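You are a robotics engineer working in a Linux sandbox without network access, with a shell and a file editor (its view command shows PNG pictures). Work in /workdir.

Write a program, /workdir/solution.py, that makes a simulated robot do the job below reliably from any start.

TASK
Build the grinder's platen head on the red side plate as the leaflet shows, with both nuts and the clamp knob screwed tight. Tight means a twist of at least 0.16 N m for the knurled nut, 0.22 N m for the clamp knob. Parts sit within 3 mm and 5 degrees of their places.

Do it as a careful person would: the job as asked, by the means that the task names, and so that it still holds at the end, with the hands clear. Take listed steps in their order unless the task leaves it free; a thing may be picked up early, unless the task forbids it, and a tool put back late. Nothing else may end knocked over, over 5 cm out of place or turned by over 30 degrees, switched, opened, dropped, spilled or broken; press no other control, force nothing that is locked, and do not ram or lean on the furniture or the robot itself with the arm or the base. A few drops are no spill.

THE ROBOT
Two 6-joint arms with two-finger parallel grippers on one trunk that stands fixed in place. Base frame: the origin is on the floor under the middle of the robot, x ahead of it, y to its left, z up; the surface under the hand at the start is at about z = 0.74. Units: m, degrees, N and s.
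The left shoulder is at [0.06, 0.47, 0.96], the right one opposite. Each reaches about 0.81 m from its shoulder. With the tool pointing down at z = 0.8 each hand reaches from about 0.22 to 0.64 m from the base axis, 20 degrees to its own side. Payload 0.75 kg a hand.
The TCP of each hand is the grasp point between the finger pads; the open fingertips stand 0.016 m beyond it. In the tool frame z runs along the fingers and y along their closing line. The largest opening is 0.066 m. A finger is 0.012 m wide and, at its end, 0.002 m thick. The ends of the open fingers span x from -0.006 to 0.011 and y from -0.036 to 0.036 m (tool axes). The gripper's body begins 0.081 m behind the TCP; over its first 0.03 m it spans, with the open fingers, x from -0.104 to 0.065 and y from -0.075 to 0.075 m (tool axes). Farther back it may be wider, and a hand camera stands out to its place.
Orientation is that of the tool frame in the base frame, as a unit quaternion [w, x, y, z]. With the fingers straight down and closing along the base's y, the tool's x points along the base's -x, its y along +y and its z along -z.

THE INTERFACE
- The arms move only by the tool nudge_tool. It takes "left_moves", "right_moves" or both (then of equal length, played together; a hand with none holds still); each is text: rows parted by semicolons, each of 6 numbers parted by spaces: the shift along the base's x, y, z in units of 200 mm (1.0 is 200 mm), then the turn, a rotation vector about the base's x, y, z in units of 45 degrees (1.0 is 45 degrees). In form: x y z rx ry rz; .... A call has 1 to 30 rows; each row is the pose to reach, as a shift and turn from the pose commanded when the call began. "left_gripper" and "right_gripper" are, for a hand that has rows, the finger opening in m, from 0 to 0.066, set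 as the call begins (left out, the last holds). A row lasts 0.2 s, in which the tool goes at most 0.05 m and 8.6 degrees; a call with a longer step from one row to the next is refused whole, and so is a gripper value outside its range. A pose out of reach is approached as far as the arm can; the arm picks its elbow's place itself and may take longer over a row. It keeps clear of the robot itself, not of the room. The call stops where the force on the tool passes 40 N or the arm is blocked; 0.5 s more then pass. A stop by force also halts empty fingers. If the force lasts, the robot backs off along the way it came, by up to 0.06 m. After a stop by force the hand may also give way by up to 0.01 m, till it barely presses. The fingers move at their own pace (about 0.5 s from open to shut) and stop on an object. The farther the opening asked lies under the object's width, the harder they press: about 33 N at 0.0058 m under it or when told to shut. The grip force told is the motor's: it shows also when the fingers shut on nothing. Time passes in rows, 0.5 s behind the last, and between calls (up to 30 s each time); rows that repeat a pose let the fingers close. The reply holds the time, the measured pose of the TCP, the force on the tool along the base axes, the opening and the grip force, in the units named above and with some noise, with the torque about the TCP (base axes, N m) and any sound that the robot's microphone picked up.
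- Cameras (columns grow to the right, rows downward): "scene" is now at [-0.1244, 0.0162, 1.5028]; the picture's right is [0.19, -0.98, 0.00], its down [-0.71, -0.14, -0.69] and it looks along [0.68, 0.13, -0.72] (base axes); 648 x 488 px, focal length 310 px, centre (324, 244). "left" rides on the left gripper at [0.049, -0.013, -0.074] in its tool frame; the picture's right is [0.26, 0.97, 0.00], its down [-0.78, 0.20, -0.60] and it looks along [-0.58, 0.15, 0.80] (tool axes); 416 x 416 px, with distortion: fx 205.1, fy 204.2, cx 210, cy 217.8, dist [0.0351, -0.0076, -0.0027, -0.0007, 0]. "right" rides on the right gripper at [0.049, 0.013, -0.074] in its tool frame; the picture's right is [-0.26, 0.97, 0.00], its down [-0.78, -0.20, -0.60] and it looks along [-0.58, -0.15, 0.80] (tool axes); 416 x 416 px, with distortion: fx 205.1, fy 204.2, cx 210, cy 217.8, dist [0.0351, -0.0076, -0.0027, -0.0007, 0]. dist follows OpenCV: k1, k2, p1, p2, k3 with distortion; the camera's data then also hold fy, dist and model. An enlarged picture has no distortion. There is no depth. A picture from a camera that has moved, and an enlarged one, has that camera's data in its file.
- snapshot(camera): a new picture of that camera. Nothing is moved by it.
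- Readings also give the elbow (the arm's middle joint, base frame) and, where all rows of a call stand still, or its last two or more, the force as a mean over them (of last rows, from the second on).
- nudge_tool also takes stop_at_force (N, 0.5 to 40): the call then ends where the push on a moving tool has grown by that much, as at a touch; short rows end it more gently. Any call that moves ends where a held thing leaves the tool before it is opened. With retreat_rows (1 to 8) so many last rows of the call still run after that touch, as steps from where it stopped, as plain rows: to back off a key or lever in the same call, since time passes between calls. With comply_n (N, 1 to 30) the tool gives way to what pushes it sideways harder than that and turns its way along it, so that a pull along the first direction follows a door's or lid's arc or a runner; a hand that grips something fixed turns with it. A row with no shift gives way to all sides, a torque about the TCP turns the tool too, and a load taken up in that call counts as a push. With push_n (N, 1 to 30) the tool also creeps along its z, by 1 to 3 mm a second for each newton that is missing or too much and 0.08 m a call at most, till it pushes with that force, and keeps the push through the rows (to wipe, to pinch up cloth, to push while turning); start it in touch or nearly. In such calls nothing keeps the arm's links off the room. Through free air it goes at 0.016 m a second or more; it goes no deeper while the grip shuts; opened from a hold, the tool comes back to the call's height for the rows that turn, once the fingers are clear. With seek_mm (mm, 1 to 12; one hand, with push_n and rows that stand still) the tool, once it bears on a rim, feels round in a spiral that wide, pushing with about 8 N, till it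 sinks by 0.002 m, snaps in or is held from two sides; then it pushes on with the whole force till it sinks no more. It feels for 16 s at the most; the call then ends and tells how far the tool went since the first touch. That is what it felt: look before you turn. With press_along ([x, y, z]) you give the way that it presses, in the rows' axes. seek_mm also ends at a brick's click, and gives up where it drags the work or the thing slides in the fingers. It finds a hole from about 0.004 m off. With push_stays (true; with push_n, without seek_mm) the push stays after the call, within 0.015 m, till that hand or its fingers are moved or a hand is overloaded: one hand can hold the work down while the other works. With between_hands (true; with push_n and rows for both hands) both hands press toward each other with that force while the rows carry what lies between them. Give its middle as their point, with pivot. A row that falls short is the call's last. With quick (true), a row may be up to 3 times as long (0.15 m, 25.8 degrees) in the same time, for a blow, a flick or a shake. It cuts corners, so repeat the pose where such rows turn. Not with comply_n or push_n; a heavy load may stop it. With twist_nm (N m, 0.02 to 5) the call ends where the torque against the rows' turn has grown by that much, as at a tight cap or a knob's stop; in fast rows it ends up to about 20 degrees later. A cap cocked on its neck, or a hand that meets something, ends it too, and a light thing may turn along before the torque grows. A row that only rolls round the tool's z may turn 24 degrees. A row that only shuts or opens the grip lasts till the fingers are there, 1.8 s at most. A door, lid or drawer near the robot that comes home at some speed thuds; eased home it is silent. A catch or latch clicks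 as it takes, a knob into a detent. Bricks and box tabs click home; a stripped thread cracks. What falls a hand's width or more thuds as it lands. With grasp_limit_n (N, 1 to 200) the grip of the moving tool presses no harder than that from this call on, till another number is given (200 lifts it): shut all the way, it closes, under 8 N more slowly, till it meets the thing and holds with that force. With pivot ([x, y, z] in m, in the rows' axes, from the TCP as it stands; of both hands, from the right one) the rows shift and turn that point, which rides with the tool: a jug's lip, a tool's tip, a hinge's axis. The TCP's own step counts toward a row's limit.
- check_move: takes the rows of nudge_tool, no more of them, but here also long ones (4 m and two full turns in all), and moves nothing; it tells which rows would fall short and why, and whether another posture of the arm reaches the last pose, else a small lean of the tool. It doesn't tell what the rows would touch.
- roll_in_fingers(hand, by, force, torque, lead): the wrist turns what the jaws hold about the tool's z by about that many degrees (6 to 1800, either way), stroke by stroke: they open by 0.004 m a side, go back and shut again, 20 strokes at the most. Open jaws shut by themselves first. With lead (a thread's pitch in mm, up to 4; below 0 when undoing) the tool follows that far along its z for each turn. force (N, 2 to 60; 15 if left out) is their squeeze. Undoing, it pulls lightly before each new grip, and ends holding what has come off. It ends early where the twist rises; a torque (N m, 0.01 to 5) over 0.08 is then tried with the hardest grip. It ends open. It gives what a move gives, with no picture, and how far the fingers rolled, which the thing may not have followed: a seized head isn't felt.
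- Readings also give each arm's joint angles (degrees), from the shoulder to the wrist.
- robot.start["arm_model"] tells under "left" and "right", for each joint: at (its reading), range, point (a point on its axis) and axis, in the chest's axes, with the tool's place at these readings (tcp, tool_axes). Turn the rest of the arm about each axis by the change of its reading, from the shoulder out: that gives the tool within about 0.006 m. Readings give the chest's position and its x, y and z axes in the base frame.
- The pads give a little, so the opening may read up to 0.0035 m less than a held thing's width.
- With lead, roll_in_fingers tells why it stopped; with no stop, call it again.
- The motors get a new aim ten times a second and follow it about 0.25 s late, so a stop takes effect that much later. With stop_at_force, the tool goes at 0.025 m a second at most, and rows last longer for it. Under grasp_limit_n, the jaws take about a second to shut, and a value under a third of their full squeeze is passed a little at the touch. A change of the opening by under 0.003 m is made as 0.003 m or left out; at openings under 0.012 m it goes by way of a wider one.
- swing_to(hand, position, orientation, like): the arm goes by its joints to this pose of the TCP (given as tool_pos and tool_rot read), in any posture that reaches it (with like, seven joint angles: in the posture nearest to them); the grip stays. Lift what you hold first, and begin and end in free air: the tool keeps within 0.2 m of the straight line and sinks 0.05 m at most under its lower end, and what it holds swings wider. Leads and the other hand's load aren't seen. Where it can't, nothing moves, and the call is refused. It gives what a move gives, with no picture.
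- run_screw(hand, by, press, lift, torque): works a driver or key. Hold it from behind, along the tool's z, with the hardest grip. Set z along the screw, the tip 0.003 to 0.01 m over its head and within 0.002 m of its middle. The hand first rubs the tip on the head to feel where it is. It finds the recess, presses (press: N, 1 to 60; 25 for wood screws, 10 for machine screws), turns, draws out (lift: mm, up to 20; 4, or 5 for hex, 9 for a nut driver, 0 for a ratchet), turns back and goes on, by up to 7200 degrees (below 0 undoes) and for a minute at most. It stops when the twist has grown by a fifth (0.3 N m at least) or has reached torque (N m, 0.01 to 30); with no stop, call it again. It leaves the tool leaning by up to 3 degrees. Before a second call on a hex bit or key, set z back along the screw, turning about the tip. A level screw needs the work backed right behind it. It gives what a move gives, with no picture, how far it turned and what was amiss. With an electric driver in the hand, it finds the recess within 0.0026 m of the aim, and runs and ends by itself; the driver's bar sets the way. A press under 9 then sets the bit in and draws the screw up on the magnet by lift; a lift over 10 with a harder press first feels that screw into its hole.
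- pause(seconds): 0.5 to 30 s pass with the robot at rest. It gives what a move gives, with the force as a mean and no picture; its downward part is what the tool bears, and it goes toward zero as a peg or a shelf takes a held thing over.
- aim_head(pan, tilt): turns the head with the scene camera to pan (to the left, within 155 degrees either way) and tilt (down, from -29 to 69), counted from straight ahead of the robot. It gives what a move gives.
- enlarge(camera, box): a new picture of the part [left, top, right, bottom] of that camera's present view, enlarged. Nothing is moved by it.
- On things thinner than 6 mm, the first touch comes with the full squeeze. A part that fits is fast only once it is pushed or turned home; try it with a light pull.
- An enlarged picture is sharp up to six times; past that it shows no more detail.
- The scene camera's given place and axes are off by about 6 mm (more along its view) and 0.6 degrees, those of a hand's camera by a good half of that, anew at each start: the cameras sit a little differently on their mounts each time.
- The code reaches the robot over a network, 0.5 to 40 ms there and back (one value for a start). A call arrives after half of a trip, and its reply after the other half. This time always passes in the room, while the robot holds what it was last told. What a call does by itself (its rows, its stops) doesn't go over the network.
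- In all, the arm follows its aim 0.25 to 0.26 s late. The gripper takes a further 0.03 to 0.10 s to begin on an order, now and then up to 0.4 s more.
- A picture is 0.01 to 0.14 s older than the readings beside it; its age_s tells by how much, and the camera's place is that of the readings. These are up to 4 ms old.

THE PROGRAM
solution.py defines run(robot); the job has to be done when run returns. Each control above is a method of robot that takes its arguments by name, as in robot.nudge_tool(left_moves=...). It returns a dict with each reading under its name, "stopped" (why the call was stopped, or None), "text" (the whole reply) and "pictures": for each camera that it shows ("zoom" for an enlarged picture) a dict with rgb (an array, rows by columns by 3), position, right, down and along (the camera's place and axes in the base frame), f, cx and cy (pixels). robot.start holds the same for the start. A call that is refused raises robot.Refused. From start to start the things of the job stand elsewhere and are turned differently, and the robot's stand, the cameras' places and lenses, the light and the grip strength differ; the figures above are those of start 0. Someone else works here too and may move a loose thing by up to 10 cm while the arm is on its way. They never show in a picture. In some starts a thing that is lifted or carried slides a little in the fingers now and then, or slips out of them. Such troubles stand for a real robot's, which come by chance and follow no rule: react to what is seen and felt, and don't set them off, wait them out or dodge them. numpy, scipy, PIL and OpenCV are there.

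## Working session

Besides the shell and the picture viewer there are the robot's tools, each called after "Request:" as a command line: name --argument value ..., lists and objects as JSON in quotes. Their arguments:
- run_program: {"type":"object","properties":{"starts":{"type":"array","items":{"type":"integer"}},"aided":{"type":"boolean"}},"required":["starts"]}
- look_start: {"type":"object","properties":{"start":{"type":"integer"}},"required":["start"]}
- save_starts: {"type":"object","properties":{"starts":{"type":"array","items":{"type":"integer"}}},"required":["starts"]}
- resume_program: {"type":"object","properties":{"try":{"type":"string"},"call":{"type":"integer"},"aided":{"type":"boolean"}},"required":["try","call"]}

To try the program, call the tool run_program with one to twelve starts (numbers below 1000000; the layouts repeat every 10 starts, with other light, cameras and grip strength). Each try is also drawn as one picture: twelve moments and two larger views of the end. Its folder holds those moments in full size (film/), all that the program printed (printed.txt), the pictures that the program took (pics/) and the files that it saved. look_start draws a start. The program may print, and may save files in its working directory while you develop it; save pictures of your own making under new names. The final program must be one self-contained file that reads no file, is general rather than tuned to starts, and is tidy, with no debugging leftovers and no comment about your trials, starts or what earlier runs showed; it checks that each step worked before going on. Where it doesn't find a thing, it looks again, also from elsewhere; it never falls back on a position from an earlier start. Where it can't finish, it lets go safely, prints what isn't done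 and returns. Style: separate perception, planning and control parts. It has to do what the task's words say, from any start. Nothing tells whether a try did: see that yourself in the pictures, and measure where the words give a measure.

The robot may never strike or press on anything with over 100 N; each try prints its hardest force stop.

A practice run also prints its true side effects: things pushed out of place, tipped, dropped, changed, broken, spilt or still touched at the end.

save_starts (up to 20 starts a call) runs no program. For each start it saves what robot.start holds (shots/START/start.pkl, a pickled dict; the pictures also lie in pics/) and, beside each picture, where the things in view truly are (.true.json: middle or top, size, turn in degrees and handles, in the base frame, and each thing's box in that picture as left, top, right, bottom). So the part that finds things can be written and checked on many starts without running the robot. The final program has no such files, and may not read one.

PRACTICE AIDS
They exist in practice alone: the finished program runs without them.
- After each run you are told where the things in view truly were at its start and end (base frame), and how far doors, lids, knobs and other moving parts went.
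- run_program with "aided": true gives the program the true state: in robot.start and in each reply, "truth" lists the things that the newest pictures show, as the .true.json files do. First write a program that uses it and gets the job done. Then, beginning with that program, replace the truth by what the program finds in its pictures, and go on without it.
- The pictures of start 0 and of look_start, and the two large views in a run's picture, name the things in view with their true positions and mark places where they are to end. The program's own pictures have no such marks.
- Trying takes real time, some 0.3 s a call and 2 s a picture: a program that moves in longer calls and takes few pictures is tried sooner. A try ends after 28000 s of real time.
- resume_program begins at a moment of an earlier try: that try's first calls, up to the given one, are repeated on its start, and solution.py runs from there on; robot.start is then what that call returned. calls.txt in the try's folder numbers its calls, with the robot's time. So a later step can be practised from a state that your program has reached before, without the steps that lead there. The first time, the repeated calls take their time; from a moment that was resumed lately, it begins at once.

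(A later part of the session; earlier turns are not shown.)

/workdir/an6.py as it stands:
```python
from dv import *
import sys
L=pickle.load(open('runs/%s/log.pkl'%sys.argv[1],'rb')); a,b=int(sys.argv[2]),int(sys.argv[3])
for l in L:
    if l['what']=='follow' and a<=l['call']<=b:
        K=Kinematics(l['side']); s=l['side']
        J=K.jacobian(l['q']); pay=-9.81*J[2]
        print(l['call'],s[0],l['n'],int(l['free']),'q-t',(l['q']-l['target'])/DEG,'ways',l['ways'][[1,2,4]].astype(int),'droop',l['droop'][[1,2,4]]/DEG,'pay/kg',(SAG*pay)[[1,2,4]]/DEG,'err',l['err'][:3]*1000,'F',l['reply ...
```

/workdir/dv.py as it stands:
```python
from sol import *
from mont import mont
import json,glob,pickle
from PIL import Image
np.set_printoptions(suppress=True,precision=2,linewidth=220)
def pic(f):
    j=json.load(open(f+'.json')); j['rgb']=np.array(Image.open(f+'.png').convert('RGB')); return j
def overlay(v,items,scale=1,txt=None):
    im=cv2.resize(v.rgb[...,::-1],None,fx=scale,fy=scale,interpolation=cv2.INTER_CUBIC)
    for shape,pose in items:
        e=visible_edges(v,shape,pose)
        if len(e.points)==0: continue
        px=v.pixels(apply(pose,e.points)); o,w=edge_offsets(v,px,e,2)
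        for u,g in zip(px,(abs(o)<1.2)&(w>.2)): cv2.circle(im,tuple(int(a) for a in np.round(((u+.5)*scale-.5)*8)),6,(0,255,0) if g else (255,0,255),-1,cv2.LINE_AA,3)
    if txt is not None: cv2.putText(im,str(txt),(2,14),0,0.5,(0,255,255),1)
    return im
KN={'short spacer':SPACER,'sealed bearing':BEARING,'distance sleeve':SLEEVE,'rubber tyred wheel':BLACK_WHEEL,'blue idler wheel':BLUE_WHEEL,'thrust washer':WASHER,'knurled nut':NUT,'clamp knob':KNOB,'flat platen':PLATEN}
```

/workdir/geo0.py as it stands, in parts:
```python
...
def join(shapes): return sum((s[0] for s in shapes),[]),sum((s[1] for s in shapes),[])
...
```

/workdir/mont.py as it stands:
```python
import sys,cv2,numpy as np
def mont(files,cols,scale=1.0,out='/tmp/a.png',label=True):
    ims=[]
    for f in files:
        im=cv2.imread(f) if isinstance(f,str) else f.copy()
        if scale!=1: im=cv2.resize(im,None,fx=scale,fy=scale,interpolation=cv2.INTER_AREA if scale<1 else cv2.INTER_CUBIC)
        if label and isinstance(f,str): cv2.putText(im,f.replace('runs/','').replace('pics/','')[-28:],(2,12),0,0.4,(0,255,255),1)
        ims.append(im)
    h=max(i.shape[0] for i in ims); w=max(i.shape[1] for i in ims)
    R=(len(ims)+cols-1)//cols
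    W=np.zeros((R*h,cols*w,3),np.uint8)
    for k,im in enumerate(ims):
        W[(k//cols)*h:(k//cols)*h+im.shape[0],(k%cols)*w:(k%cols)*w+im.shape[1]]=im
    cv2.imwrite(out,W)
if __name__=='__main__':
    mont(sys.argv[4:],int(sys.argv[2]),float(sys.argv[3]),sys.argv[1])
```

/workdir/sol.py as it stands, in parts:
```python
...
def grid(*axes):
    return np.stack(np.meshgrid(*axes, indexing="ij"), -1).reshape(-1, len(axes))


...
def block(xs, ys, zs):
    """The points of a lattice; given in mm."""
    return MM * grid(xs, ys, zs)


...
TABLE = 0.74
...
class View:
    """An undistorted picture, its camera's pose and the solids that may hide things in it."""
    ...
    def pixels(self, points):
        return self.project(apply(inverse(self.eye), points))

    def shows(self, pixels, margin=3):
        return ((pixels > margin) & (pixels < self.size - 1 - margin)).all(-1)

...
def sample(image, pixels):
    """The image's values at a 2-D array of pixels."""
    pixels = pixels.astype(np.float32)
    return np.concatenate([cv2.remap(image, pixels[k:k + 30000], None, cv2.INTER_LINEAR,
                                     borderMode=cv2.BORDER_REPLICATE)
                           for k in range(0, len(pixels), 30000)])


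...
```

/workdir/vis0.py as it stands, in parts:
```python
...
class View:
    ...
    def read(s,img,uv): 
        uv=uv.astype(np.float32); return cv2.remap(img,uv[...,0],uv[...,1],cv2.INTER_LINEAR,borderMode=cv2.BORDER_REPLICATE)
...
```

View /tmp/b.png

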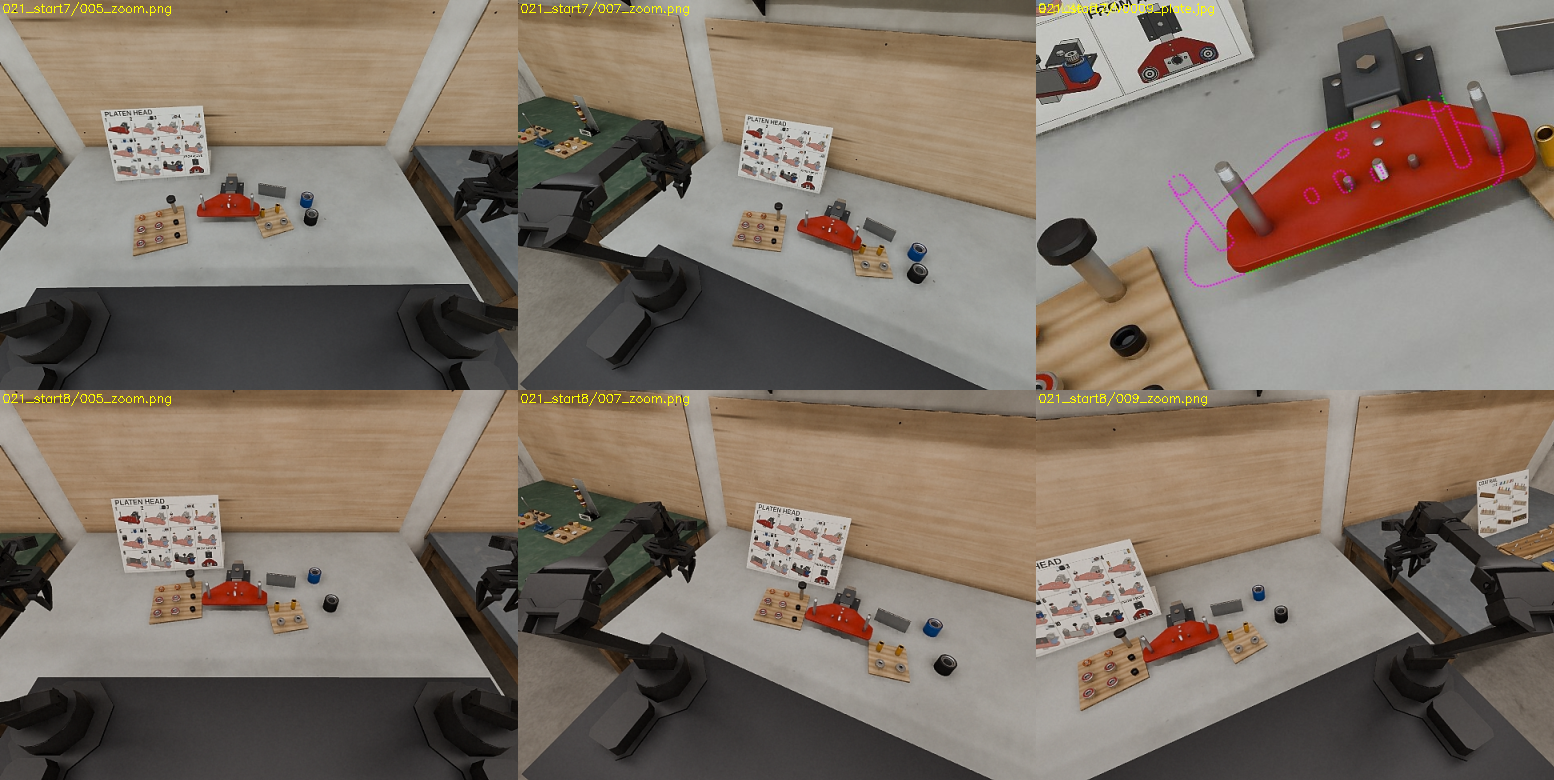

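```bash
cd /workdir; awk '$1>=236 && $1<=440' runs/021_start2/log.txt | cut -c1-200 | grep -v " lower" | head -90
```

```text
236  look sleeve 0.79 76 [ 1.2 -0.4 -0.2] [-0.0  0.1  0.0]
236    truth [-7.8  0.6  0.9] tilt 0 mine 0.17 at [0.472, -0.168, 0.8]
239  fix 0.88 538 [-0.4  0.5 -0.5] [ 0.0 -0.2  0.1]
240  look sleeve 0.87 87 [-0.4 -0.2  0.4] [0.0 0.1 0.0]
240    truth [-8.0  0.8  0.8] tilt 0 mine 0.35 at [0.492, -0.09, 0.917]
242  at entry [-0.1  0.5  0.3]
242    truth [-7.2  0.7  0.5] tilt 0 mine 0.05 at [0.491, -0.09, 0.904]
252  look sleeve 0.51 65 [-0.5 -0.6  0.9] [-0.0 -0.0 -0.0]
252    truth [-8.3  1.2 -0.0] tilt 0 mine 0.00 at [0.49, -0.09, 0.836]
253  fix 0.92 171 [-0.2 -0.2  0.8] [0.0 0.0 0.0]
254  look sleeve 0.55 70 [-0.6 -0.8  1.6] [-0.0 -0.0 -0.0]
254    truth [-8.3  1.2 -0.0] tilt 0 mine 0.00 at [0.49, -0.09, 0.836]
254 TROUBLE the sleeve is not seated
257  fix 0.93 176 [-0.0 -0.2  0.3] [ 0.0 -0.0  0.1]
258  on pin 0.92 59 [-0.2 -0.7  1.3]
258 CARRY black wheel right cost 0.01 tilt 0.00 0.00 from [ 507.1 -319.1  740.2] 18.65 to [310.0   0.0 740.0] 61.99 stroke 0.00
260  look black wheel 1.00 256 [ 0.3 -0.8  0.1] [-0.0 -0.0  0.0]
263  look black wheel 1.00 338 [ 0.2  0.3 -0.3] [-0.0 -0.0  0.0]
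266  at grasp [-1.1  0.1  0.3]
267  gripped 49.80 33.30 [-0.3 -0.1  0.5]
269  look black wheel 0.91 298 [ 0.2 -0.1  0.0] [-0.3 -0.1 -0.0]
269    truth [-8.0  2.1  0.8] tilt 0 mine 0.36 at [0.498, -0.318, 0.787]
271  look black wheel 0.91 290 [-0.0 -0.0  0.0] [-0.0 -0.0 -0.0]
271    truth [-6.1  1.1 -2.1] tilt 1 mine 0.57 at [0.301, -0.001, 0.776]
275 CARRY black wheel left cost 2.38 tilt 15.00 15.00 from [310.0   0.0 740.0] -61.99 to [498.0  88.8 812.0] -41.03 stroke 0.00
278  look black wheel 1.00 219 [ 0.7 -1.4  0.1] [ 0.0 -0.0 -0.0]
280  look black wheel 1.00 318 [-0.2 -0.0 -0.1] [ 0.0 -0.0  0.0]
282  at grasp [-0.5 -0.0  1.1]
283  gripped 49.40 32.90 [0.3 0.2 1.2]
285  look black wheel 0.92 316 [ 0.5  0.2 -0.1] [ 0.1 -0.2 -0.0]
285    truth [-7.1  0.8  0.1] tilt 0 mine 0.49 at [0.302, 0.001, 0.786]
288  fix 0.93 419 [-0.3  0.1 -0.3] [-0.0 -0.1 -0.0]
289  look black wheel 0.91 319 [-0.0 -0.0 -0.0] [0.0 0.0 0.0]
289    truth [-7.3  1.3 -0.3] tilt 1 mine 0.43 at [0.49, 0.093, 0.919]
292  at entry [-0.5  0.1 -0.8]
292    truth [-7.5  1.1  0.6] tilt 0 mine 0.14 at [0.49, 0.09, 0.909]
302  look black wheel 1.00 288 [ 0.4  0.6 -0.2] [-0.0 -0.0  0.0]
302    truth [-7.0  1.2 -0.0] tilt 0 mine 0.00 at [0.491, 0.09, 0.836]
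302 CARRY blue wheel right cost 4.84 tilt 15.00 15.00 from [ 619.8 -374.7  739.9] 59.66 to [498.3 -91.2 812.0] 40.83 stroke 0.00
305  look blue wheel 0.02 4 [10.5 -5.9 -0.0] [-0.0 -0.0  0.0]
305 TROUBLE the blue wheel is not where it was
313 found [('clamp knob', 1.0, [613, 166]), ('washer', 1.0, [621, 227]), ('washer', 1.0, [629, 289]), ('blue wheel', 0.99, [684, -407]), ('platen', 0.94, [635, -200]), ('nut', 0.81, [394, -148]), ('nu
314 CARRY blue wheel right cost 5.56 tilt 15.00 15.00 from [ 684.3 -407.0  739.9] -4.24 to [498.3 -91.2 812.0] 40.83 stroke 0.00
316  look blue wheel 0.93 212 [ 0.6 -0.6  0.8] [-0.0 -0.0 -0.0]
320  look blue wheel 0.94 295 [-0.0  0.1 -0.5] [-0.0 -0.0  0.0]
324  at grasp [ 0.8 -0.3  1.3]
325  gripped 50.20 33.30 [ 1.0 -0.6  1.2]
327  look blue wheel 0.91 320 [ 0.1 -0.8 -0.5] [-0.5 -0.0  0.0]
327    truth [-8.1  1.9  0.2] tilt 0 mine 0.71 at [0.674, -0.406, 0.782]
330  fix 0.83 362 [-0.3  0.4 -0.6] [-0.0 -0.2  0.1]
331  look blue wheel 0.90 319 [-0.2  0.0  0.1] [0.1 0.1 0.0]
331    truth [-7.4  0.9  0.4] tilt 1 mine 0.46 at [0.49, -0.091, 0.914]
332  at entry [ 0.1 -0.6 -0.0]
332    truth [-7.4  0.8 -0.2] tilt 0 mine 0.15 at [0.491, -0.091, 0.909]
342  look blue wheel 0.97 285 [-0.6 -0.2  0.1] [-0.0 -0.0  0.0]
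342    truth [-8.3  1.2 -0.0] tilt 0 mine 0.00 at [0.49, -0.09, 0.836]
342 CARRY bearing left cost 40.21 tilt 15.00 15.00 from [559.8 235.5 757.0] -55.13 to [498.0  88.8 854.0] -41.03 stroke 0.00
345  look bearing 0.91 248 [-0.2  1.2  0.9] [ 0.0 -0.0 -0.0]
350  look bearing 0.92 381 [ 0.3  0.4 -0.1] [ 0.0 -0.0 -0.0]
352  at grasp [-1.0  0.3 -0.8]
353  gripped 30.00 33.20 [-0.5 -0.1 -0.5]
355  look bearing 0.97 358 [-0.2 -0.4  0.3] [ 0.1  0.0 -0.0]
355    truth [-7.2 -0.2 -0.1] tilt 0 mine 0.16 at [0.552, 0.236, 0.786]
358  fix 0.88 487 [-0.8 -0.8  0.1] [ 0.3 -0.3  0.2]
359  look bearing 0.94 354 [-0.2  0.1  0.1] [-0.1  0.2 -0.0]
359    truth [-5.8  1.5 -0.1] tilt 0 mine 0.28 at [0.49, 0.088, 0.902]
361  at entry [ 0.1 -0.5 -1.3]
361    truth [-6.1  1.7 -0.9] tilt 0 mine 0.07 at [0.492, 0.09, 0.888]
365  fix 0.89 505 [ 0.1 -0.1 -0.2] [ 0.0 -0.1 -0.1]
366  look bearing 0.97 362 [-0.1  0.2 -0.0] [ 1.5  1.5 -0.0]
366    truth [-6.8  2.1 -0.4] tilt 2 mine 2.19 at [0.491, 0.091, 0.902]
367  at entry [-0.1 -0.3 -1.7]
367    truth [-7.0  1.5 -0.5] tilt 1 mine 0.22 at [0.491, 0.09, 0.888]
373  look bearing 0.46 122 [ 0.7 -0.7 -0.0] [-0.0  0.0  0.0]
373    truth [-8.0  1.2  3.0] tilt 5 mine 0.00 at [0.49, 0.09, 0.862]
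374  fix 0.94 247 [ 0.6  0.0 -0.1] [-0.0  0.4 -0.1]
375  look bearing 0.45 118 [ 1.7 -1.1 -0.2] [-0.0  0.0 -0.0]
375    truth [-8.0  1.2  3.0] tilt 5 mine 0.00 at [0.49, 0.09, 0.862]
375 TROUBLE the bearing is not seated
378  fix 0.95 253 [ 0.3 -0.5  0.2] [ 0.1  0.2 -0.0]
379  on pin 0.95 213 [-1.3 -0.4  3.8]
379 CARRY bearing left cost 44.23 tilt 15.00 15.00 from [568.1 296.9 757.0] -58.81 to [498.0  88.8 854.0] -11.03 stroke 0.00
381  look bearing 0.96 262 [-0.5  1.0  1.1] [ 0.0  0.0 -0.0]
385  look bearing 0.94 392 [-0.1  0.2 -0.2] [0.0 0.0 0.0]
390  at grasp [-0.3  0.8 -0.8]
391  gripped 30.40 32.90 [-1.6  1.1 -0.7]
393  look bearing 0.97 362 [-1.1  0.3 -0.1] [ 0.4  0.2 -0.0]
393    truth [-6.5  0.4 -1.0] tilt 0 mine 0.28 at [0.56, 0.298, 0.786]
396  fix 0.91 464 [ 0.1 -0.4 -0.0] [-0.1 -0.0 -0.1]
397  look bearing 0.67 265 [-0.2 -0.0  0.0] [-0.3  0.2 -0.0]
```

```bash
cd /workdir; d=runs/021_start2; awk '$1>=361 && $1<=373' $d/log.txt | grep lower; python3 mont.py /tmp/b.png 4 1 $d/v0252_part.jpg $d/v0258_part.jpg $d/v0305_part.jpg $d/v0366_part.jpg $d/v0373_part.jpg $d/v0379_part.jpg $d/v0358_fix.jpg $d/v0342_part.jpg
```

```text
362   lower 18.20 [ 0.4 -0.9  7.0] 30.00
368   lower 18.20 [-0.2 -0.8  2.2] 30.00
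369   lower 9.43 [-0.1 -1.0  2.1] 30.00
370   lower -1.50 [-0.6 -0.6  5.7] 30.00
```

View /tmp/b.png

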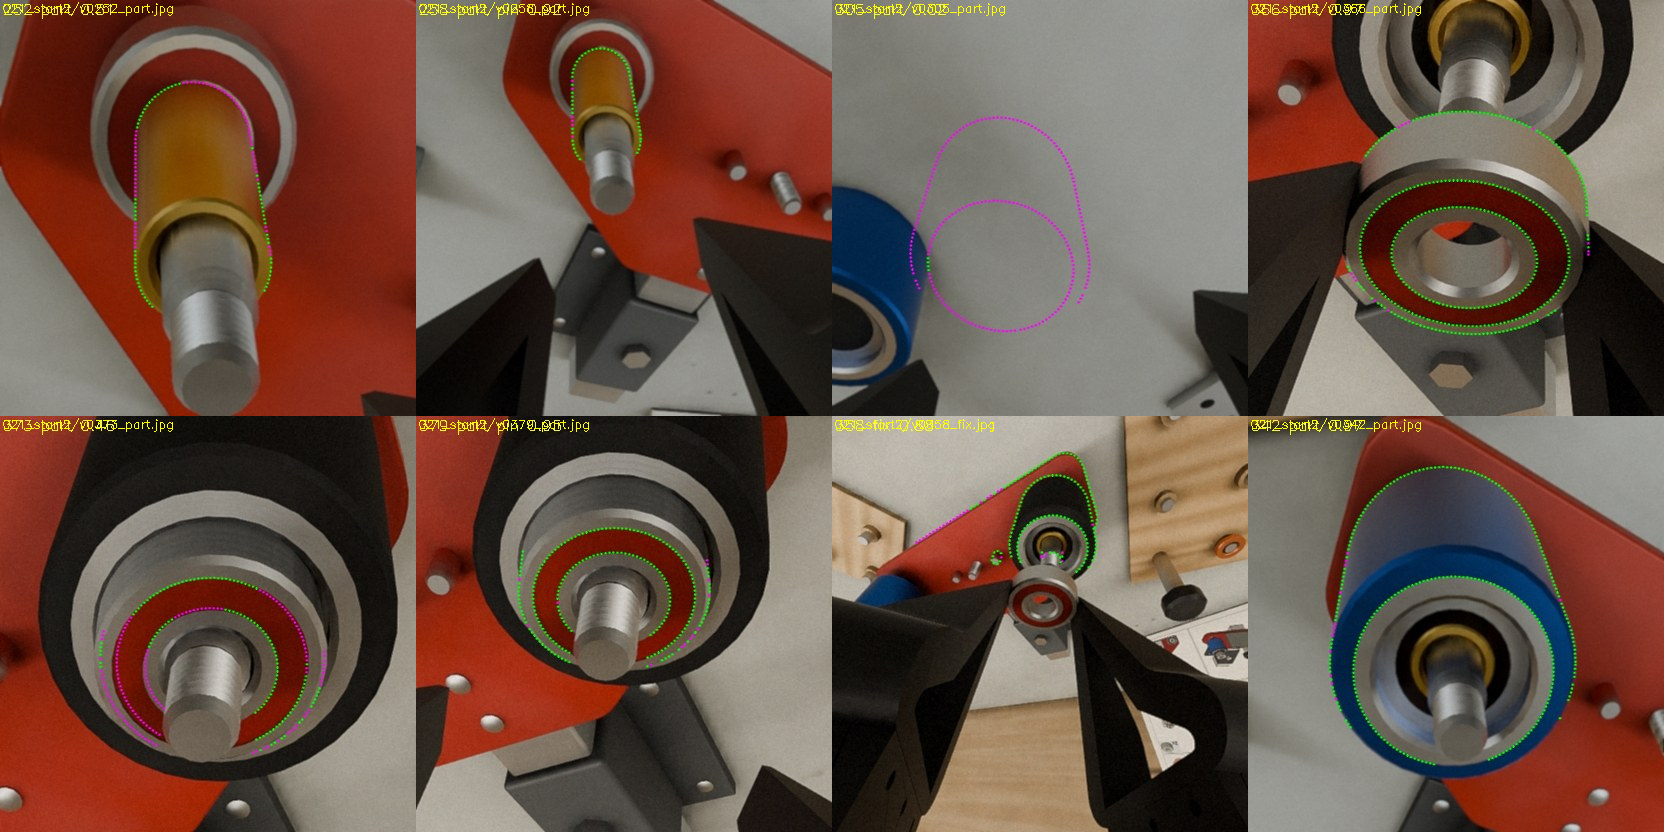

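```bash
cd /workdir; p(){ echo "== $1"; awk -v a=$2 -v b=$3 '$1>=a && $1<=b' runs/021_start$1/log.txt | cut -c1-190 | grep -v -E "TROUBLE the (left|right)"; }; p 3 172 192; p 4 286 312; p 5 274 293;  p 9 798 945
```

```text
== 3
173  look sleeve 0.96 95 [ 0.1 -0.3  0.5] [-0.0  0.0 -0.0]
175  look sleeve 0.98 153 [ 0.1  0.0 -0.3] [-0.0  0.0 -0.0]
176  at grasp [-0.5  0.4  0.5]
177  gripped 16.90 32.60 [ 0.6 -1.6  0.7]
179  look sleeve 0.91 96 [ 0.5 -1.3 -0.7] [ 0.1 -0.0 -0.0]
179    truth [-3.4  8.6  0.6] tilt 0 mine 0.23 at [0.287, 0.007, 0.782]
180 STOPPED stopped in row 19 (left hand): the held thing left the tool; the commanded pose is now the measured one
180 TEXT heard: thud
185  fix 0.90 125 [0.1 0.0 0.3] [ 0.0  0.0 -0.0]
186  on pin 0.00 0 [ 0.0  0.0 -0.0]
== 4
286  look blue wheel 0.80 237 [-0.2 -0.3 -0.4] [-0.0  0.0 -0.0]
286    truth [1.6 1.5 0.0] tilt 0 mine 0.00 at [0.49, 0.011, 0.836]
286 CARRY bearing left cost 37.27 tilt 0.00 0.00 from [486.4 431.4 757.0] -5.18 to [488.5 189.5 854.0] -23.21 stroke 0.00
289  look bearing 0.99 318 [-1.4 -0.4 -0.0] [-0.0  0.0 -0.0]
291  look bearing 0.84 396 [-0.1 -0.1 -0.2] [-0.0  0.0  0.0]
293  at grasp [ 0.6 -0.2  0.8]
294  gripped 30.80 22.00 [ 0.3 -0.1  0.9]
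295 STOPPED stopped in row 7 (left hand): the held thing left the tool; the commanded pose is now the measured one
305 found [('washer', 1.0, [510, 347]), ('washer', 1.0, [540, 401]), ('clamp knob', 0.97, [481, 293]), ('bearing', 0.85, [487, 431]), ('bearing', 0.85, [456, 377]), ('nut', 0.78, [397, -119]
306 CARRY bearing left cost 37.27 tilt 0.00 0.00 from [486.5 431.2 757.0] -5.20 to [488.5 189.5 854.0] -23.21 stroke 0.00
308  look bearing 0.96 308 [-1.2 -0.2 -0.1] [-0.0  0.0 -0.0]
310  look bearing 0.82 392 [-0.4 -0.1 -0.2] [-0.0  0.0  0.0]
312  at grasp [-0.2  0.3 -0.8]
== 5
274  look black wheel 1.00 330 [-0.1  0.3 -0.2] [-0.0  0.0  0.0]
277  at grasp [-0.8 -0.4 -0.4]
278  gripped 50.20 32.80 [-1.9 -1.0 -0.4]
280  look black wheel 0.91 313 [-1.1 -0.6  0.4] [-0.1  0.4 -0.0]
280    truth [7.7 1.4 1.0] tilt 0 mine 0.37 at [0.341, -0.331, 0.79]
281 STOPPED stopped in row 5 (right hand): the held thing left the tool; the commanded pose is now the measured one
291 found [('blue wheel', 0.99, [555, -347]), ('washer', 0.99, [550, 370]), ('washer', 0.98, [568, 311]), ('clamp knob', 0.96, [586, 251]), ('platen', 0.9, [710, -241]), ('bearing', 0.9, [50
292 TROUBLE no black wheel was found
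== 9
803  look platen 0.95 348 [-0.5 -0.0 -0.5] [ 0.0 -0.0  0.2]
806  at grasp [ 0.1  0.2 -0.9]
807  gripped 5.80 33.00 [-0.1  1.1 -0.2]
808 STOPPED stopped in row 7 (right hand): the held thing left the tool; the commanded pose is now the measured one
819 found [('clamp knob', 0.94, [596, 279])]
820 TROUBLE no platen was found
826 found [('clamp knob', 0.93, [596, 279])]
827 TROUBLE no platen was found
833 found [('clamp knob', 0.98, [596, 279])]
834 TROUBLE no platen was found
840 found [('clamp knob', 0.96, [596, 279]), ('platen', 0.74, [643, -97])]
841 CARRY platen right cost 7.45 tilt 30.00 30.73 from [643.1 -97.0 739.9] -21.69 to [310.0   0.0 740.0] 0.00 stroke 0.00
843  look platen 0.93 313 [-0.1  0.0 -0.1] [-0.0 -0.0 -0.1]
850  look platen 0.92 340 [ 0.4  0.2 -0.0] [ 0.0 -0.0  0.0]
852  at grasp [-0.7 -0.6  0.8]
853  gripped 5.80 33.60 [-0.2  0.1  1.1]
855  look platen 0.87 262 [-0.2  0.6 -0.3] [0.1 0.2 0.2]
855    truth [10.1  0.0  0.3] tilt 7 mine 6.74 at [0.644, -0.093, 0.801]
856 STOPPED stopped in row 15 (right hand): the force on the tool passed its limit at 40 N (the readings are from after the stop); the commanded pose is now the measured one
858 TEXT heard: thud
867 found [('clamp knob', 0.96, [596, 279]), ('platen', 0.6, [584, -67])]
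868 CARRY platen right cost 7.11 tilt 40.00 40.00 from [583.6 -67.0 739.8] -41.18 to [310.0   0.0 740.0] 0.00 stroke 0.00
870  look platen 0.85 294 [4.7 5.1 0.8] [-0.0 -0.0 -0.3]
873  look platen 0.84 319 [-0.4 -0.2 -0.8] [-0.0  0.0  0.1]
875  at grasp [-0.0 -0.6 -0.9]
876  gripped 5.80 33.20 [ 0.0 -0.3 -0.6]
878  look platen 0.92 285 [ 0.3  0.0 -0.0] [-0.0 -0.0  0.2]
878    truth [10.0  0.3  0.3] tilt 0 mine 0.16 at [0.59, -0.054, 0.8]
881  look platen 0.88 275 [-0.1 -0.1 -0.1] [-0.0  0.1  0.1]
881    truth [9.4 0.9 0.8] tilt 1 mine 0.69 at [0.308, -0.001, 0.785]
882   lower 7.25 [ 0.3 -1.9 -0.1] 5.80
883   lower -1.50 [ 0.5 -1.1  1.5] 5.80
886 CARRY platen left cost 0.44 tilt 10.00 10.00 from [310.0   0.0 740.0] 0.00 to [493.8  99.8 796.0] 0.04 stroke 0.00
890  look platen 0.97 246 [-0.1  0.2 -1.8] [-0.0  0.0 -0.0]
892  look platen 0.98 258 [-0.1  0.2 -0.3] [-0.0  0.0 -0.1]
896  at grasp [-0.1 -1.1 -0.0]
897  gripped 5.80 33.00 [ 0.4 -1.1  0.1]
899  look platen 0.98 172 [ 0.5 -0.3  0.9] [-0.7  0.4 -0.5]
899    truth [ 9.8 -0.6  1.5] tilt 0 mine 0.81 at [0.31, -0.001, 0.798]
902  fix 0.88 69 [-0.1 -0.7  1.4] [ 0.1  0.0 -0.0]
903  look platen 0.95 166 [-0.0 -0.1  0.1] [-0.1  0.1 -0.0]
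903    truth [ 9.9  0.5 -1.6] tilt 1 mine 0.32 at [0.494, 0.102, 0.865]
905  at entry [-0.2  0.6 -0.6]
905    truth [10.2 -0.5 -1.0] tilt 1 mine 0.09 at [0.493, 0.1, 0.851]
906   lower 11.50 [-1.0  0.1 -1.7] 5.80
907   lower -1.50 [-0.1 -0.3  2.9] 5.80
911  fix 0.85 139 [-0.2  0.5 -1.1] [ 0.0 -0.0 -0.1]
912  look platen 0.97 232 [-0.4 -0.2  0.7] [0.0 0.0 0.0]
912    truth [10.0  0.2 -0.0] tilt 0 mine 0.00 at [0.493, 0.1, 0.828]
912 CARRY clamp knob left cost 10.41 tilt 15.00 15.00 from [595.7 278.9 757.1] -59.63 to [493.8  99.8 804.0] 9.52 stroke 100.00
915  look clamp knob 0.89 122 [-0.4  1.0  1.8] [-0.0 -0.0 -0.0]
917  look clamp knob 0.77 152 [-0.1  0.2 -0.2] [-0.0 -0.0 -0.0]
920  at grasp [-0.2 -0.7  0.9]
921  gripped 32.80 33.00 [-0.4 -0.1  1.2]
922 STOPPED stopped in row 6 (left hand): the held thing left the tool; the commanded pose is now the measured one
932 found [('clamp knob', 0.96, [595, 279])]
933 CARRY clamp knob left cost 10.41 tilt 15.00 15.00 from [595.4 279.4 757.0] -59.60 to [493.8  99.8 804.0] 9.52 stroke 100.00
935  look clamp knob 0.89 122 [-0.5  1.2  1.6] [-0.0 -0.0 -0.0]
938  look clamp knob 0.85 167 [ 0.1 -0.2 -0.4] [-0.0 -0.0  0.0]
942  at grasp [-0.9  0.4 -0.3]
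943  gripped 32.80 32.80 [0.6 0.1 0.3]
945  look clamp knob 0.85 163 [ 2.5 -0.8  0.2] [-0.2 -1.3 -0.0]
945    truth [11.3 -0.2 -0.5] tilt 1 mine 1.07 at [0.606, 0.28, 0.818]
```

```bash
cd /workdir; p(){ echo "== $1"; awk -v a=$2 -v b=$3 '$1>=a && $1<=b' runs/021_start$1/log.txt | cut -c1-200 ; }; p 6 384 412; p 4 425 720 | grep -v truth | awk 'NR<22 || NR%3==0' | head -50; python3 an6.py 021_start9 850 860; grep -A3 -E "^ *(856|857|858)\b" runs/021_start9/calls.txt | cut -c1-200 | head
```

```text
== 6
386  at grasp [ 0.2  0.9 -0.8]
387  gripped 28.50 32.60 [-0.3  0.4 -0.7]
389  look nut 0.87 247 [-0.1  0.7  0.7] [0.3 0.0 0.0]
389    truth [2.6 3.8 2.4] tilt 0 mine 0.68 at [0.408, -0.049, 0.784]
392  fix 0.81 580 [ 0.7  0.3 -0.4] [-0.2  0.4 -0.1]
393  look nut 0.84 225 [-0.0 -0.0 -0.0] [ 0.1 -0.1 -0.0]
393    truth [-0.1  3.7  0.6] tilt 0 mine 0.18 at [0.491, 0.189, 0.905]
396  at entry [ 0.2 -0.3 -0.1]
396    truth [0.3 3.7 0.9] tilt 0 mine 0.19 at [0.489, 0.188, 0.893]
397   lower 5.50 [ 1.7 -0.8  4.6] 28.20
401   stroke 0 8.42 140.00 [0.08, 0.05, 0.07] 0 0 28.20 [([0.488, 0.187, 0.888], 179.0, 1)]
403 TEXT heard: thud
404  look nut 0.22 61 [ 1.2  1.9 -0.7] [ 0.0 -0.0  0.0]
404    truth [ -94.5 -295.5 -120.9] tilt 0 mine 0.00 at [0.394, -0.111, 0.764]
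405  fix 0.90 227 [-0.2 -0.4  0.2] [-0.1  0.1 -0.0]
406  look nut 0.21 60 [ 0.6  1.4 -0.2] [-0.0  0.0  0.0]
406    truth [ -94.5 -295.5 -120.9] tilt 0 mine 0.00 at [0.394, -0.111, 0.764]
406 TROUBLE the nut is not on its thread
409  fix 0.95 209 [ 0.4  0.8 -0.2] [-0.2  0.2 -0.1]
410  on pin 0.61 142 [-3.7 -3.6  0.9]
== 4
427  look nut 0.87 256 [ 0.5  0.8 -0.7] [-0.0  0.0 -0.0]
432   stroke 1 7.83 140.00 [0.05, 0.1, 0.08] 0 0 28.90 [([0.49, 0.19, 0.885], 39.0, 0)]
439   stroke 2 7.25 140.00 [0.07, 0.08, 0.13] 0 0 29.30 [([0.49, 0.19, 0.884], -100.0, 0)]
446   stroke 3 6.67 140.00 [0.03, 0.11, 0.12] 0 0 28.50 [([0.49, 0.19, 0.883], 121.0, 0)]
453   stroke 4 6.08 140.00 [0.04, 0.11, 0.11] 0 0 28.90 [([0.49, 0.19, 0.883], -21.0, 0)]
456  look nut 0.89 262 [ 0.4  0.8 -0.7] [-0.0  0.0 -0.0]
461   stroke 5 5.50 140.00 [0.05, 0.08, 0.1] 0 0 29.30 [([0.49, 0.19, 0.882], -160.0, 0)]
468   stroke 6 4.92 140.00 [0.06, 0.11, 0.12] 0 0 28.50 [([0.49, 0.19, 0.882], 61.0, 0)]
475   stroke 7 4.33 140.00 [0.05, 0.09, 0.08] 0 0 28.90 [([0.49, 0.19, 0.881], -81.0, 0)]
482   stroke 8 3.75 140.00 [0.07, 0.09, 0.09] 0 0 29.30 [([0.49, 0.19, 0.881], 140.0, 0)]
485  look nut 0.92 254 [ 0.5  0.7 -0.6] [-0.0  0.0  0.0]
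491   stroke 9 3.17 140.00 [0.08, 0.06, 0.15] 0 0 28.50 [([0.49, 0.19, 0.88], 0.0, 0)]
498   stroke 10 2.58 140.00 [0.06, 0.09, 0.1] 0 0 28.90 [([0.49, 0.19, 0.879], -140.0, 0)]
505   stroke 11 2.00 140.00 [0.07, 0.03, 0.09] 0 0 29.30 [([0.49, 0.19, 0.879], 80.0, 0)]
512   stroke 12 1.42 140.00 [0.04, 0.06, 0.07] 0 0 28.50 [([0.49, 0.19, 0.878], -59.0, 0)]
515  look nut 0.93 271 [ 0.5  0.8 -0.8] [ 0.0 -0.0  0.0]
524   stroke 13 0.83 140.00 [0.08, 0.09, 0.08] 0 0 28.90 [([0.49, 0.19, 0.878], 159.0, 0)]
535   stroke 14 0.25 140.00 [0.09, 0.12, 0.14] 0 0 29.30 [([0.49, 0.19, 0.877], 20.0, 0)]
541   stroke 15 0.03 52.50 [0.09, 0.15, 0.29] 1 1 28.50 [([0.49, 0.19, 0.877], -31.0, 0)]
547   stroke 16 0.00 26.00 [0.29, 0.24, 0.23] 2 1 28.50 [([0.49, 0.19, 0.877], -35.0, 0)]
557   stroke 18 0.00 17.50 [0.33, 0.18, 0.31] 1 1 29.30 [([0.49, 0.19, 0.877], -42.0, 0)]
568  look nut 0.85 249 [ 0.8  1.0 -0.7] [-0.0 -0.0 -0.0]
580   stroke 23 0.00 26.00 [0.32, 0.32, 0.17] 0 0 28.90 [([0.49, 0.19, 0.877], -42.0, 0)]
590   stroke 25 0.00 26.00 [0.26, 0.3, 0.13] 0 0 28.90 [([0.49, 0.19, 0.877], -42.0, 0)]
604   stroke 28 0.00 17.50 [0.3, 0.17, 0.26] 1 0 29.30 [([0.49, 0.19, 0.877], -42.0, 0)]
614   stroke 30 0.00 17.50 [0.35, 0.17, 0.29] 1 1 29.30 [([0.49, 0.19, 0.877], -42.0, 0)]
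626  look nut 0.89 246 [ 0.5  0.9 -0.7] [ 0.0  0.0 -0.0]
637   stroke 35 0.00 13.00 [0.15, 0.3, 0.36] 2 2 28.90 [([0.49, 0.19, 0.877], -42.0, 0)]
647   stroke 37 0.00 17.50 [0.33, 0.15, 0.28] 1 1 29.30 [([0.49, 0.19, 0.877], -42.0, 0)]
661   stroke 40 0.00 26.00 [0.25, 0.36, 0.11] 0 0 28.90 [([0.49, 0.19, 0.877], -42.0, 0)]
672   stroke 42 0.00 26.00 [0.27, 0.34, 0.13] 0 0 28.90 [([0.49, 0.19, 0.877], -42.0, 0)]
685  look nut 0.87 240 [ 0.6  0.9 -0.6] [-0.0  0.0  0.0]
697   stroke 47 0.00 17.50 [0.35, 0.12, 0.26] 1 0 29.30 [([0.49, 0.19, 0.877], -42.0, 0)]
707   stroke 49 0.00 17.50 [0.31, 0.16, 0.26] 1 0 29.30 [([0.49, 0.19, 0.877], -42.0, 0)]
856 1473.6 s nudge_tool
857 1474.5 s nudge_tool
858 1476.1 s nudge_tool
859 1477.8 s nudge_tool
860 1478.6 s swing_to
861 1484.6 s nudge_toolTraceback (most recent call last):
  File "/workdir/an6.py", line 8, in <module>
    print(l['call'],s[0],l['n'],int(l['free']),'q-t',(l['q']-l['target'])/DEG,'ways',l['ways'][[1,2,4]].astype(int),'droop',l['droop'][[1,2,4]]/DEG,'pay/kg',(SAG*pay)[[1,2,4]]/DEG,'err',l['err'][:3]*1000,'F',l['reply'][s+'_ft_force'])
                                                                                                                                                             ~~~~~~~~~^^^^^^^^^
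IndexError: index 4 is out of bounds for axis 0 with size 3
```

```bash
cd /workdir; cat > an8.py <<'E'
"""entry errors: truth minus mine, less the plate's offset, in the goal's frame (x away from camera)"""
import sys,re,glob,pickle,numpy as np,collections
np.set_printoptions(suppress=True,precision=1,linewidth=200,sign=' ',floatmode='fixed')
def vec(s): return np.array([float(x) for x in s.split()])
E=collections.defaultdict(list); S=collections.defaultdict(list)
for d in sys.argv[1:]:
    try: L=open(d+'/log.txt').read().splitlines()
    except: continue
    pl=vec(re.search(r'plate \[(.*?)\]',L[0]).group(1)); off=np.array([490.1,0 if abs(pl[1])<50 else 100,796])-pl
    for i,l in enumerate(L):
        m=re.search(r'CARRY (.*?) (left|right) cost .* tilt (\S+) .* to \[(.*?)\] (\S+)',l)
        if m: kind,side,tilt,h=m.group(1),m.group(2),float(m.group(3)),np.radians(float(m.group(5))); R=np.array([[np.cos(h),np.sin(h),0],[-np.sin(h),np.cos(h),0],[0,0,1]]); state=0
        if 'at entry' in l and 'truth' in L[i+1]:
            e=R@(vec(re.search(r'\[(.*?)\]',L[i+1]).group(1))-off); E[kind].append((d[-1],side[0],int(tilt),e)); state=1
        m=re.search(r' look (.*?) (\S+) (\d+) \[(.*?)\]',l)
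        if m and state==1 and i+1<len(L) and 'mine 0.00' in L[i+1] and float(m.group(2))>.55:
            t=vec(re.search(r'\[(.*?)\]',L[i+1]).group(1))-off
            S[kind].append(R@(vec(m.group(4))-[0,0,t[2]])); state=2
for k in E:
    e=np.array([x[3] for x in E[k]]); s=np.array(S[k])
    print('%-12s n %2d entry mean'%(k,len(e)),e.mean(0),'sd',e.std(0),'| seated fit bias',s.mean(0) if len(s) else '',s.std(0) if len(s) else '')
    if k in('nut','clamp knob'): print('    ',' '.join('%s%s%d%s'%x for x in E[k]))
E
python3 an8.py runs/021_start*; d=runs/021_start6; python3 mont.py /tmp/b.png 4 1 $d/v0389_part.jpg $d/v0392_fix.jpg $d/v0393_part.jpg $d/v0410_part.jpg
```

```text
spacer       n 15 entry mean [ 0.0  0.0 -0.1] sd [ 0.5  0.3  0.4] | seated fit bias [-0.4 -0.0  1.4] [ 0.3  0.2  0.5]
bearing      n 34 entry mean [ 0.6  0.3 -0.3] sd [ 0.5  0.6  0.5] | seated fit bias [-0.6 -0.1  1.2] [ 0.4  0.3  0.5]
sleeve       n 14 entry mean [ 0.2 -0.3  0.6] sd [ 0.4  0.4  0.4] | seated fit bias [-0.4 -0.0  0.3] [ 0.4  0.3  0.4]
black wheel  n  5 entry mean [ 0.4 -0.2  0.4] sd [ 0.3  0.7  0.2] | seated fit bias [-0.0  0.0 -0.2] [ 0.4  0.4  0.3]
blue wheel   n  5 entry mean [ 0.1 -0.5  0.2] sd [ 0.2  0.5  0.3] | seated fit bias [ 0.0 -0.3 -0.2] [ 0.6  0.4  0.2]
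washer       n  8 entry mean [-0.2 -0.2  0.1] sd [ 0.5  0.8  0.4] | seated fit bias [ 0.1 -0.0 -0.3] [ 0.5  0.4  0.3]
nut          n  8 entry mean [-0.7  0.1  0.4] sd [ 1.4  0.5  1.0] | seated fit bias [ 1.2  0.4 -0.5] [ 0.5  0.3  0.2]
     1l15[-0.8 -0.3  1.3] 1r22[-2.1 -0.7  1.2] 4l22[-0.7  0.2  1.0] 6l15[-2.8 -0.2  0.9] 6l29[ 1.4  0.9 -1.0] 6l29[ 1.5  0.7 -1.4] 9l29[-0.9 -0.4  0.7] 9l36[-1.3  0.3  0.5]
platen       n  2 entry mean [ 0.0 -0.2 -0.8] sd [ 0.1  0.5  0.2] | seated fit bias [ 0.0 -0.1  0.6] [ 0.4  0.1  0.1]
clamp knob   n  2 entry mean [ 0.7 -0.1 -0.5] sd [ 0.1  0.4  0.7] | seated fit bias [-1.0 -0.2  0.1] [ 0.3  0.5  0.8]
     1l36[ 0.8  0.4  0.2] 9l15[ 0.6 -0.5 -1.2]
```

View /tmp/b.png

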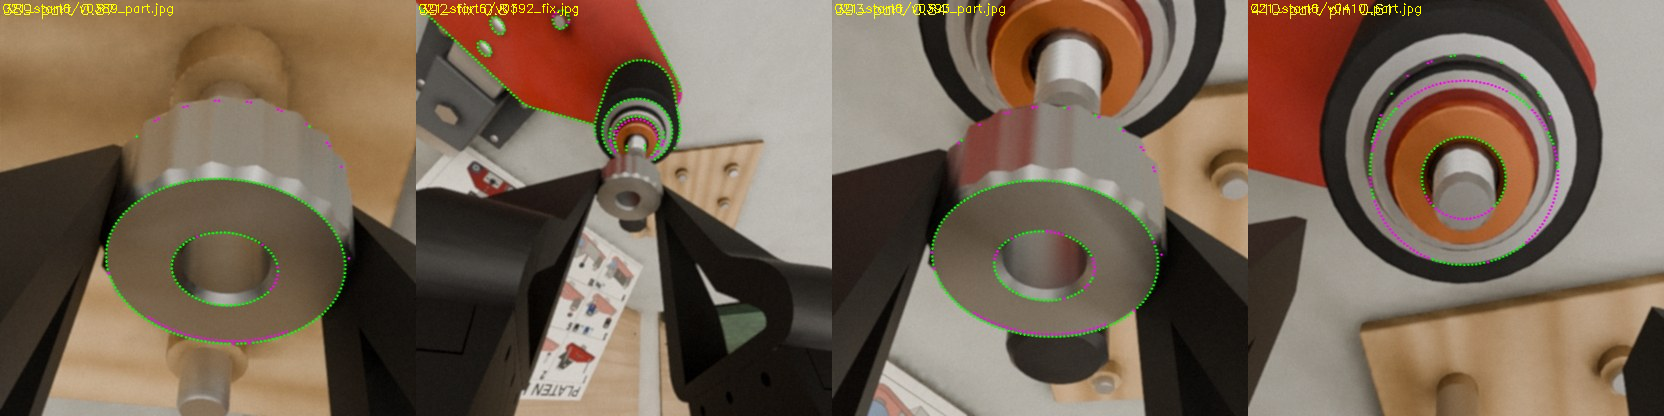

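Request:
save_starts --starts '[101,102,103,104,105,106,107,108,109,110,111,112,113,114,115,116,117,118,119,120]'

```text
shots/101: start.pkl, pics/000_scene.true.json, pics/000_right.true.json, pics/000_left.true.json
shots/102: start.pkl, pics/000_scene.true.json, pics/000_right.true.json, pics/000_left.true.json
shots/103: start.pkl, pics/000_scene.true.json, pics/000_right.true.json, pics/000_left.true.json
shots/104: start.pkl, pics/000_scene.true.json, pics/000_right.true.json, pics/000_left.true.json
shots/105: start.pkl, pics/000_scene.true.json, pics/000_right.true.json, pics/000_left.true.json
shots/106: start.pkl, pics/000_scene.true.json, pics/000_right.true.json, pics/000_left.true.json
shots/107: start.pkl, pics/000_scene.true.json, pics/000_right.true.json, pics/000_left.true.json
shots/108: start.pkl, pics/000_scene.true.json, pics/000_right.true.json, pics/000_left.true.json
shots/109: start.pkl, pics/000_scene.true.json, pics/000_right.true.json, pics/000_left.true.json
shots/110: start.pkl, pics/000_scene.true.json, pics/000_right.true.json, pics/000_left.true.json
shots/111: start.pkl, pics/000_scene.true.json, pics/000_right.true.json, pics/000_left.true.json
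shots/112: start.pkl, pics/000_scene.true.json, pics/000_right.true.json, pics/000_left.true.json
shots/113: start.pkl, pics/000_scene.true.json, pics/000_right.true.json, pics/000_left.true.json
shots/114: start.pkl, pics/000_scene.true.json, pics/000_right.true.json, pics/000_left.true.json
shots/115: start.pkl, pics/000_scene.true.json, pics/000_right.true.json, pics/000_left.true.json
shots/116: start.pkl, pics/000_scene.true.json, pics/000_right.true.json, pics/000_left.true.json
shots/117: start.pkl, pics/000_scene.true.json, pics/000_right.true.json, pics/000_left.true.json
shots/118: start.pkl, pics/000_scene.true.json, pics/000_right.true.json, pics/000_left.true.json
shots/119: start.pkl, pics/000_scene.true.json, pics/000_right.true.json, pics/000_left.true.json
shots/120: start.pkl, pics/000_scene.true.json, pics/000_right.true.json, pics/000_left.true.json
```

```bash
cd /workdir
cat > col1.py <<'E'
from dv import *
G=grid(np.arange(.25,.8,.01),np.arange(-.6,.6,.01),(TABLE,))
for d in sorted(glob.glob('shots/1??'))+['runs/021_start%d'%s for s in (7,8,1,2)]:
    out=[d[-6:]]
    for c in ('scene','left','right'):
        v=View(pic(d+'/pics/000_'+c)); px=v.pixels(G); px=px[v.shows(px)]
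        w=np.median(sample(v.image,px[None])[0],0); out.append(str(w.round().astype(int)))
        if c=='scene':
            y=0 if int(d[-1]) in (0,1,2,5) else .1
            P=np.array([.49,y,.796])+block((-15,-5,5,30),(-60,-45,45,60),(0,))
            r=np.median(sample(v.image,v.pixels(P)[None])[0],0); n=r/w*160+6; r+=6
            out.append('plate %s raw %.2f %.2f norm %.2f %.2f'%(r.round().astype(int),np.log(r[0]/r[1]),np.log(r[1]/r[2]),np.log(n[0]/n[1]),np.log(n[1]/n[2])))
    print(*out)
E
sleep 20; python3 col1.py
```

```text
ts/101 [165 156 146] plate [166  43  12] raw 1.35 1.26 norm 1.30 1.24 [138 112  93] [161 152 143]
ts/102 [170 163 155] plate [175  48  16] raw 1.31 1.08 norm 1.26 1.04 [141 122 110] [152 144 135]
ts/103 [170 169 163] plate [182  56  29] raw 1.18 0.64 norm 1.18 0.60 [154 150 142] [183 185 181]
ts/104 [182 185 183] plate [191  66  50] raw 1.06 0.29 norm 1.07 0.27 [159 161 162] [159 160 162]
ts/105 [208 205 200] plate [224  86  65] raw 0.96 0.28 norm 0.93 0.25 [186 179 172] [191 189 184]
ts/106 [140 140 137] plate [138  38  21] raw 1.29 0.61 norm 1.30 0.61 [158 146 128] [171 167 158]
ts/107 [190 178 170] plate [201  62  40] raw 1.18 0.44 norm 1.11 0.40 [180 165 157] [120 119 116]
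ts/108 [153 148 139] plate [156  45  19] raw 1.25 0.85 norm 1.23 0.82 [159 141 122] [155 151 140]
ts/109 [170 162 154] plate [179  51  27] raw 1.26 0.62 norm 1.21 0.58 [163 151 136] [178 178 171]
ts/110 [181 173 166] plate [184  48  13] raw 1.35 1.30 norm 1.31 1.24 [166 149 135] [182 179 170]
ts/111 [180 173 164] plate [191  59  35] raw 1.17 0.52 norm 1.13 0.47 [159 144 130] [174 169 163]
ts/112 [176 179 177] plate [188  70  48] raw 0.99 0.37 norm 1.00 0.35 [206 179 153] [150 147 143]
ts/113 [194 183 175] plate [209  76  56] raw 1.01 0.32 norm 0.94 0.27 [171 159 151] [180 174 170]
ts/114 [177 170 164] plate [188  58  38] raw 1.18 0.43 norm 1.14 0.39 [184 174 171] [189 164 149]
ts/115 [172 170 163] plate [185  61  33] raw 1.11 0.61 norm 1.10 0.57 [165 147 132] [195 191 178]
ts/116 [147 154 153] plate [150  46  23] raw 1.19 0.66 norm 1.24 0.66 [150 136 119] [154 148 142]
ts/117 [171 170 164] plate [176  54  33] raw 1.19 0.48 norm 1.18 0.44 [164 160 154] [160 159 155]
ts/118 [158 152 143] plate [167  48  25] raw 1.25 0.66 norm 1.22 0.62 [190 166 141] [167 161 154]
ts/119 [232 209 194] plate [240  62  23] raw 1.35 0.97 norm 1.23 0.88 [158 143 132] [148 139 131]
ts/120 [174 167 164] plate [178  51  34] raw 1.24 0.40 norm 1.20 0.39 [173 165 158] [169 173 175]
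start7 [165 164 160] plate [170  48  23] raw 1.26 0.76 norm 1.25 0.74 [149 134 125] [150 150 145]
start8 [165 159 153] plate [169  52  29] raw 1.19 0.57 norm 1.15 0.54 [174 151 134] [154 145 139]
start1 [156 153 148] plate [163  52  32] raw 1.15 0.49 norm 1.14 0.46 [157 147 134] [163 158 148]
start2 [185 186 179] plate [189  63  38] raw 1.10 0.50 norm 1.09 0.46 [149 141 118] [159 160 155]
```

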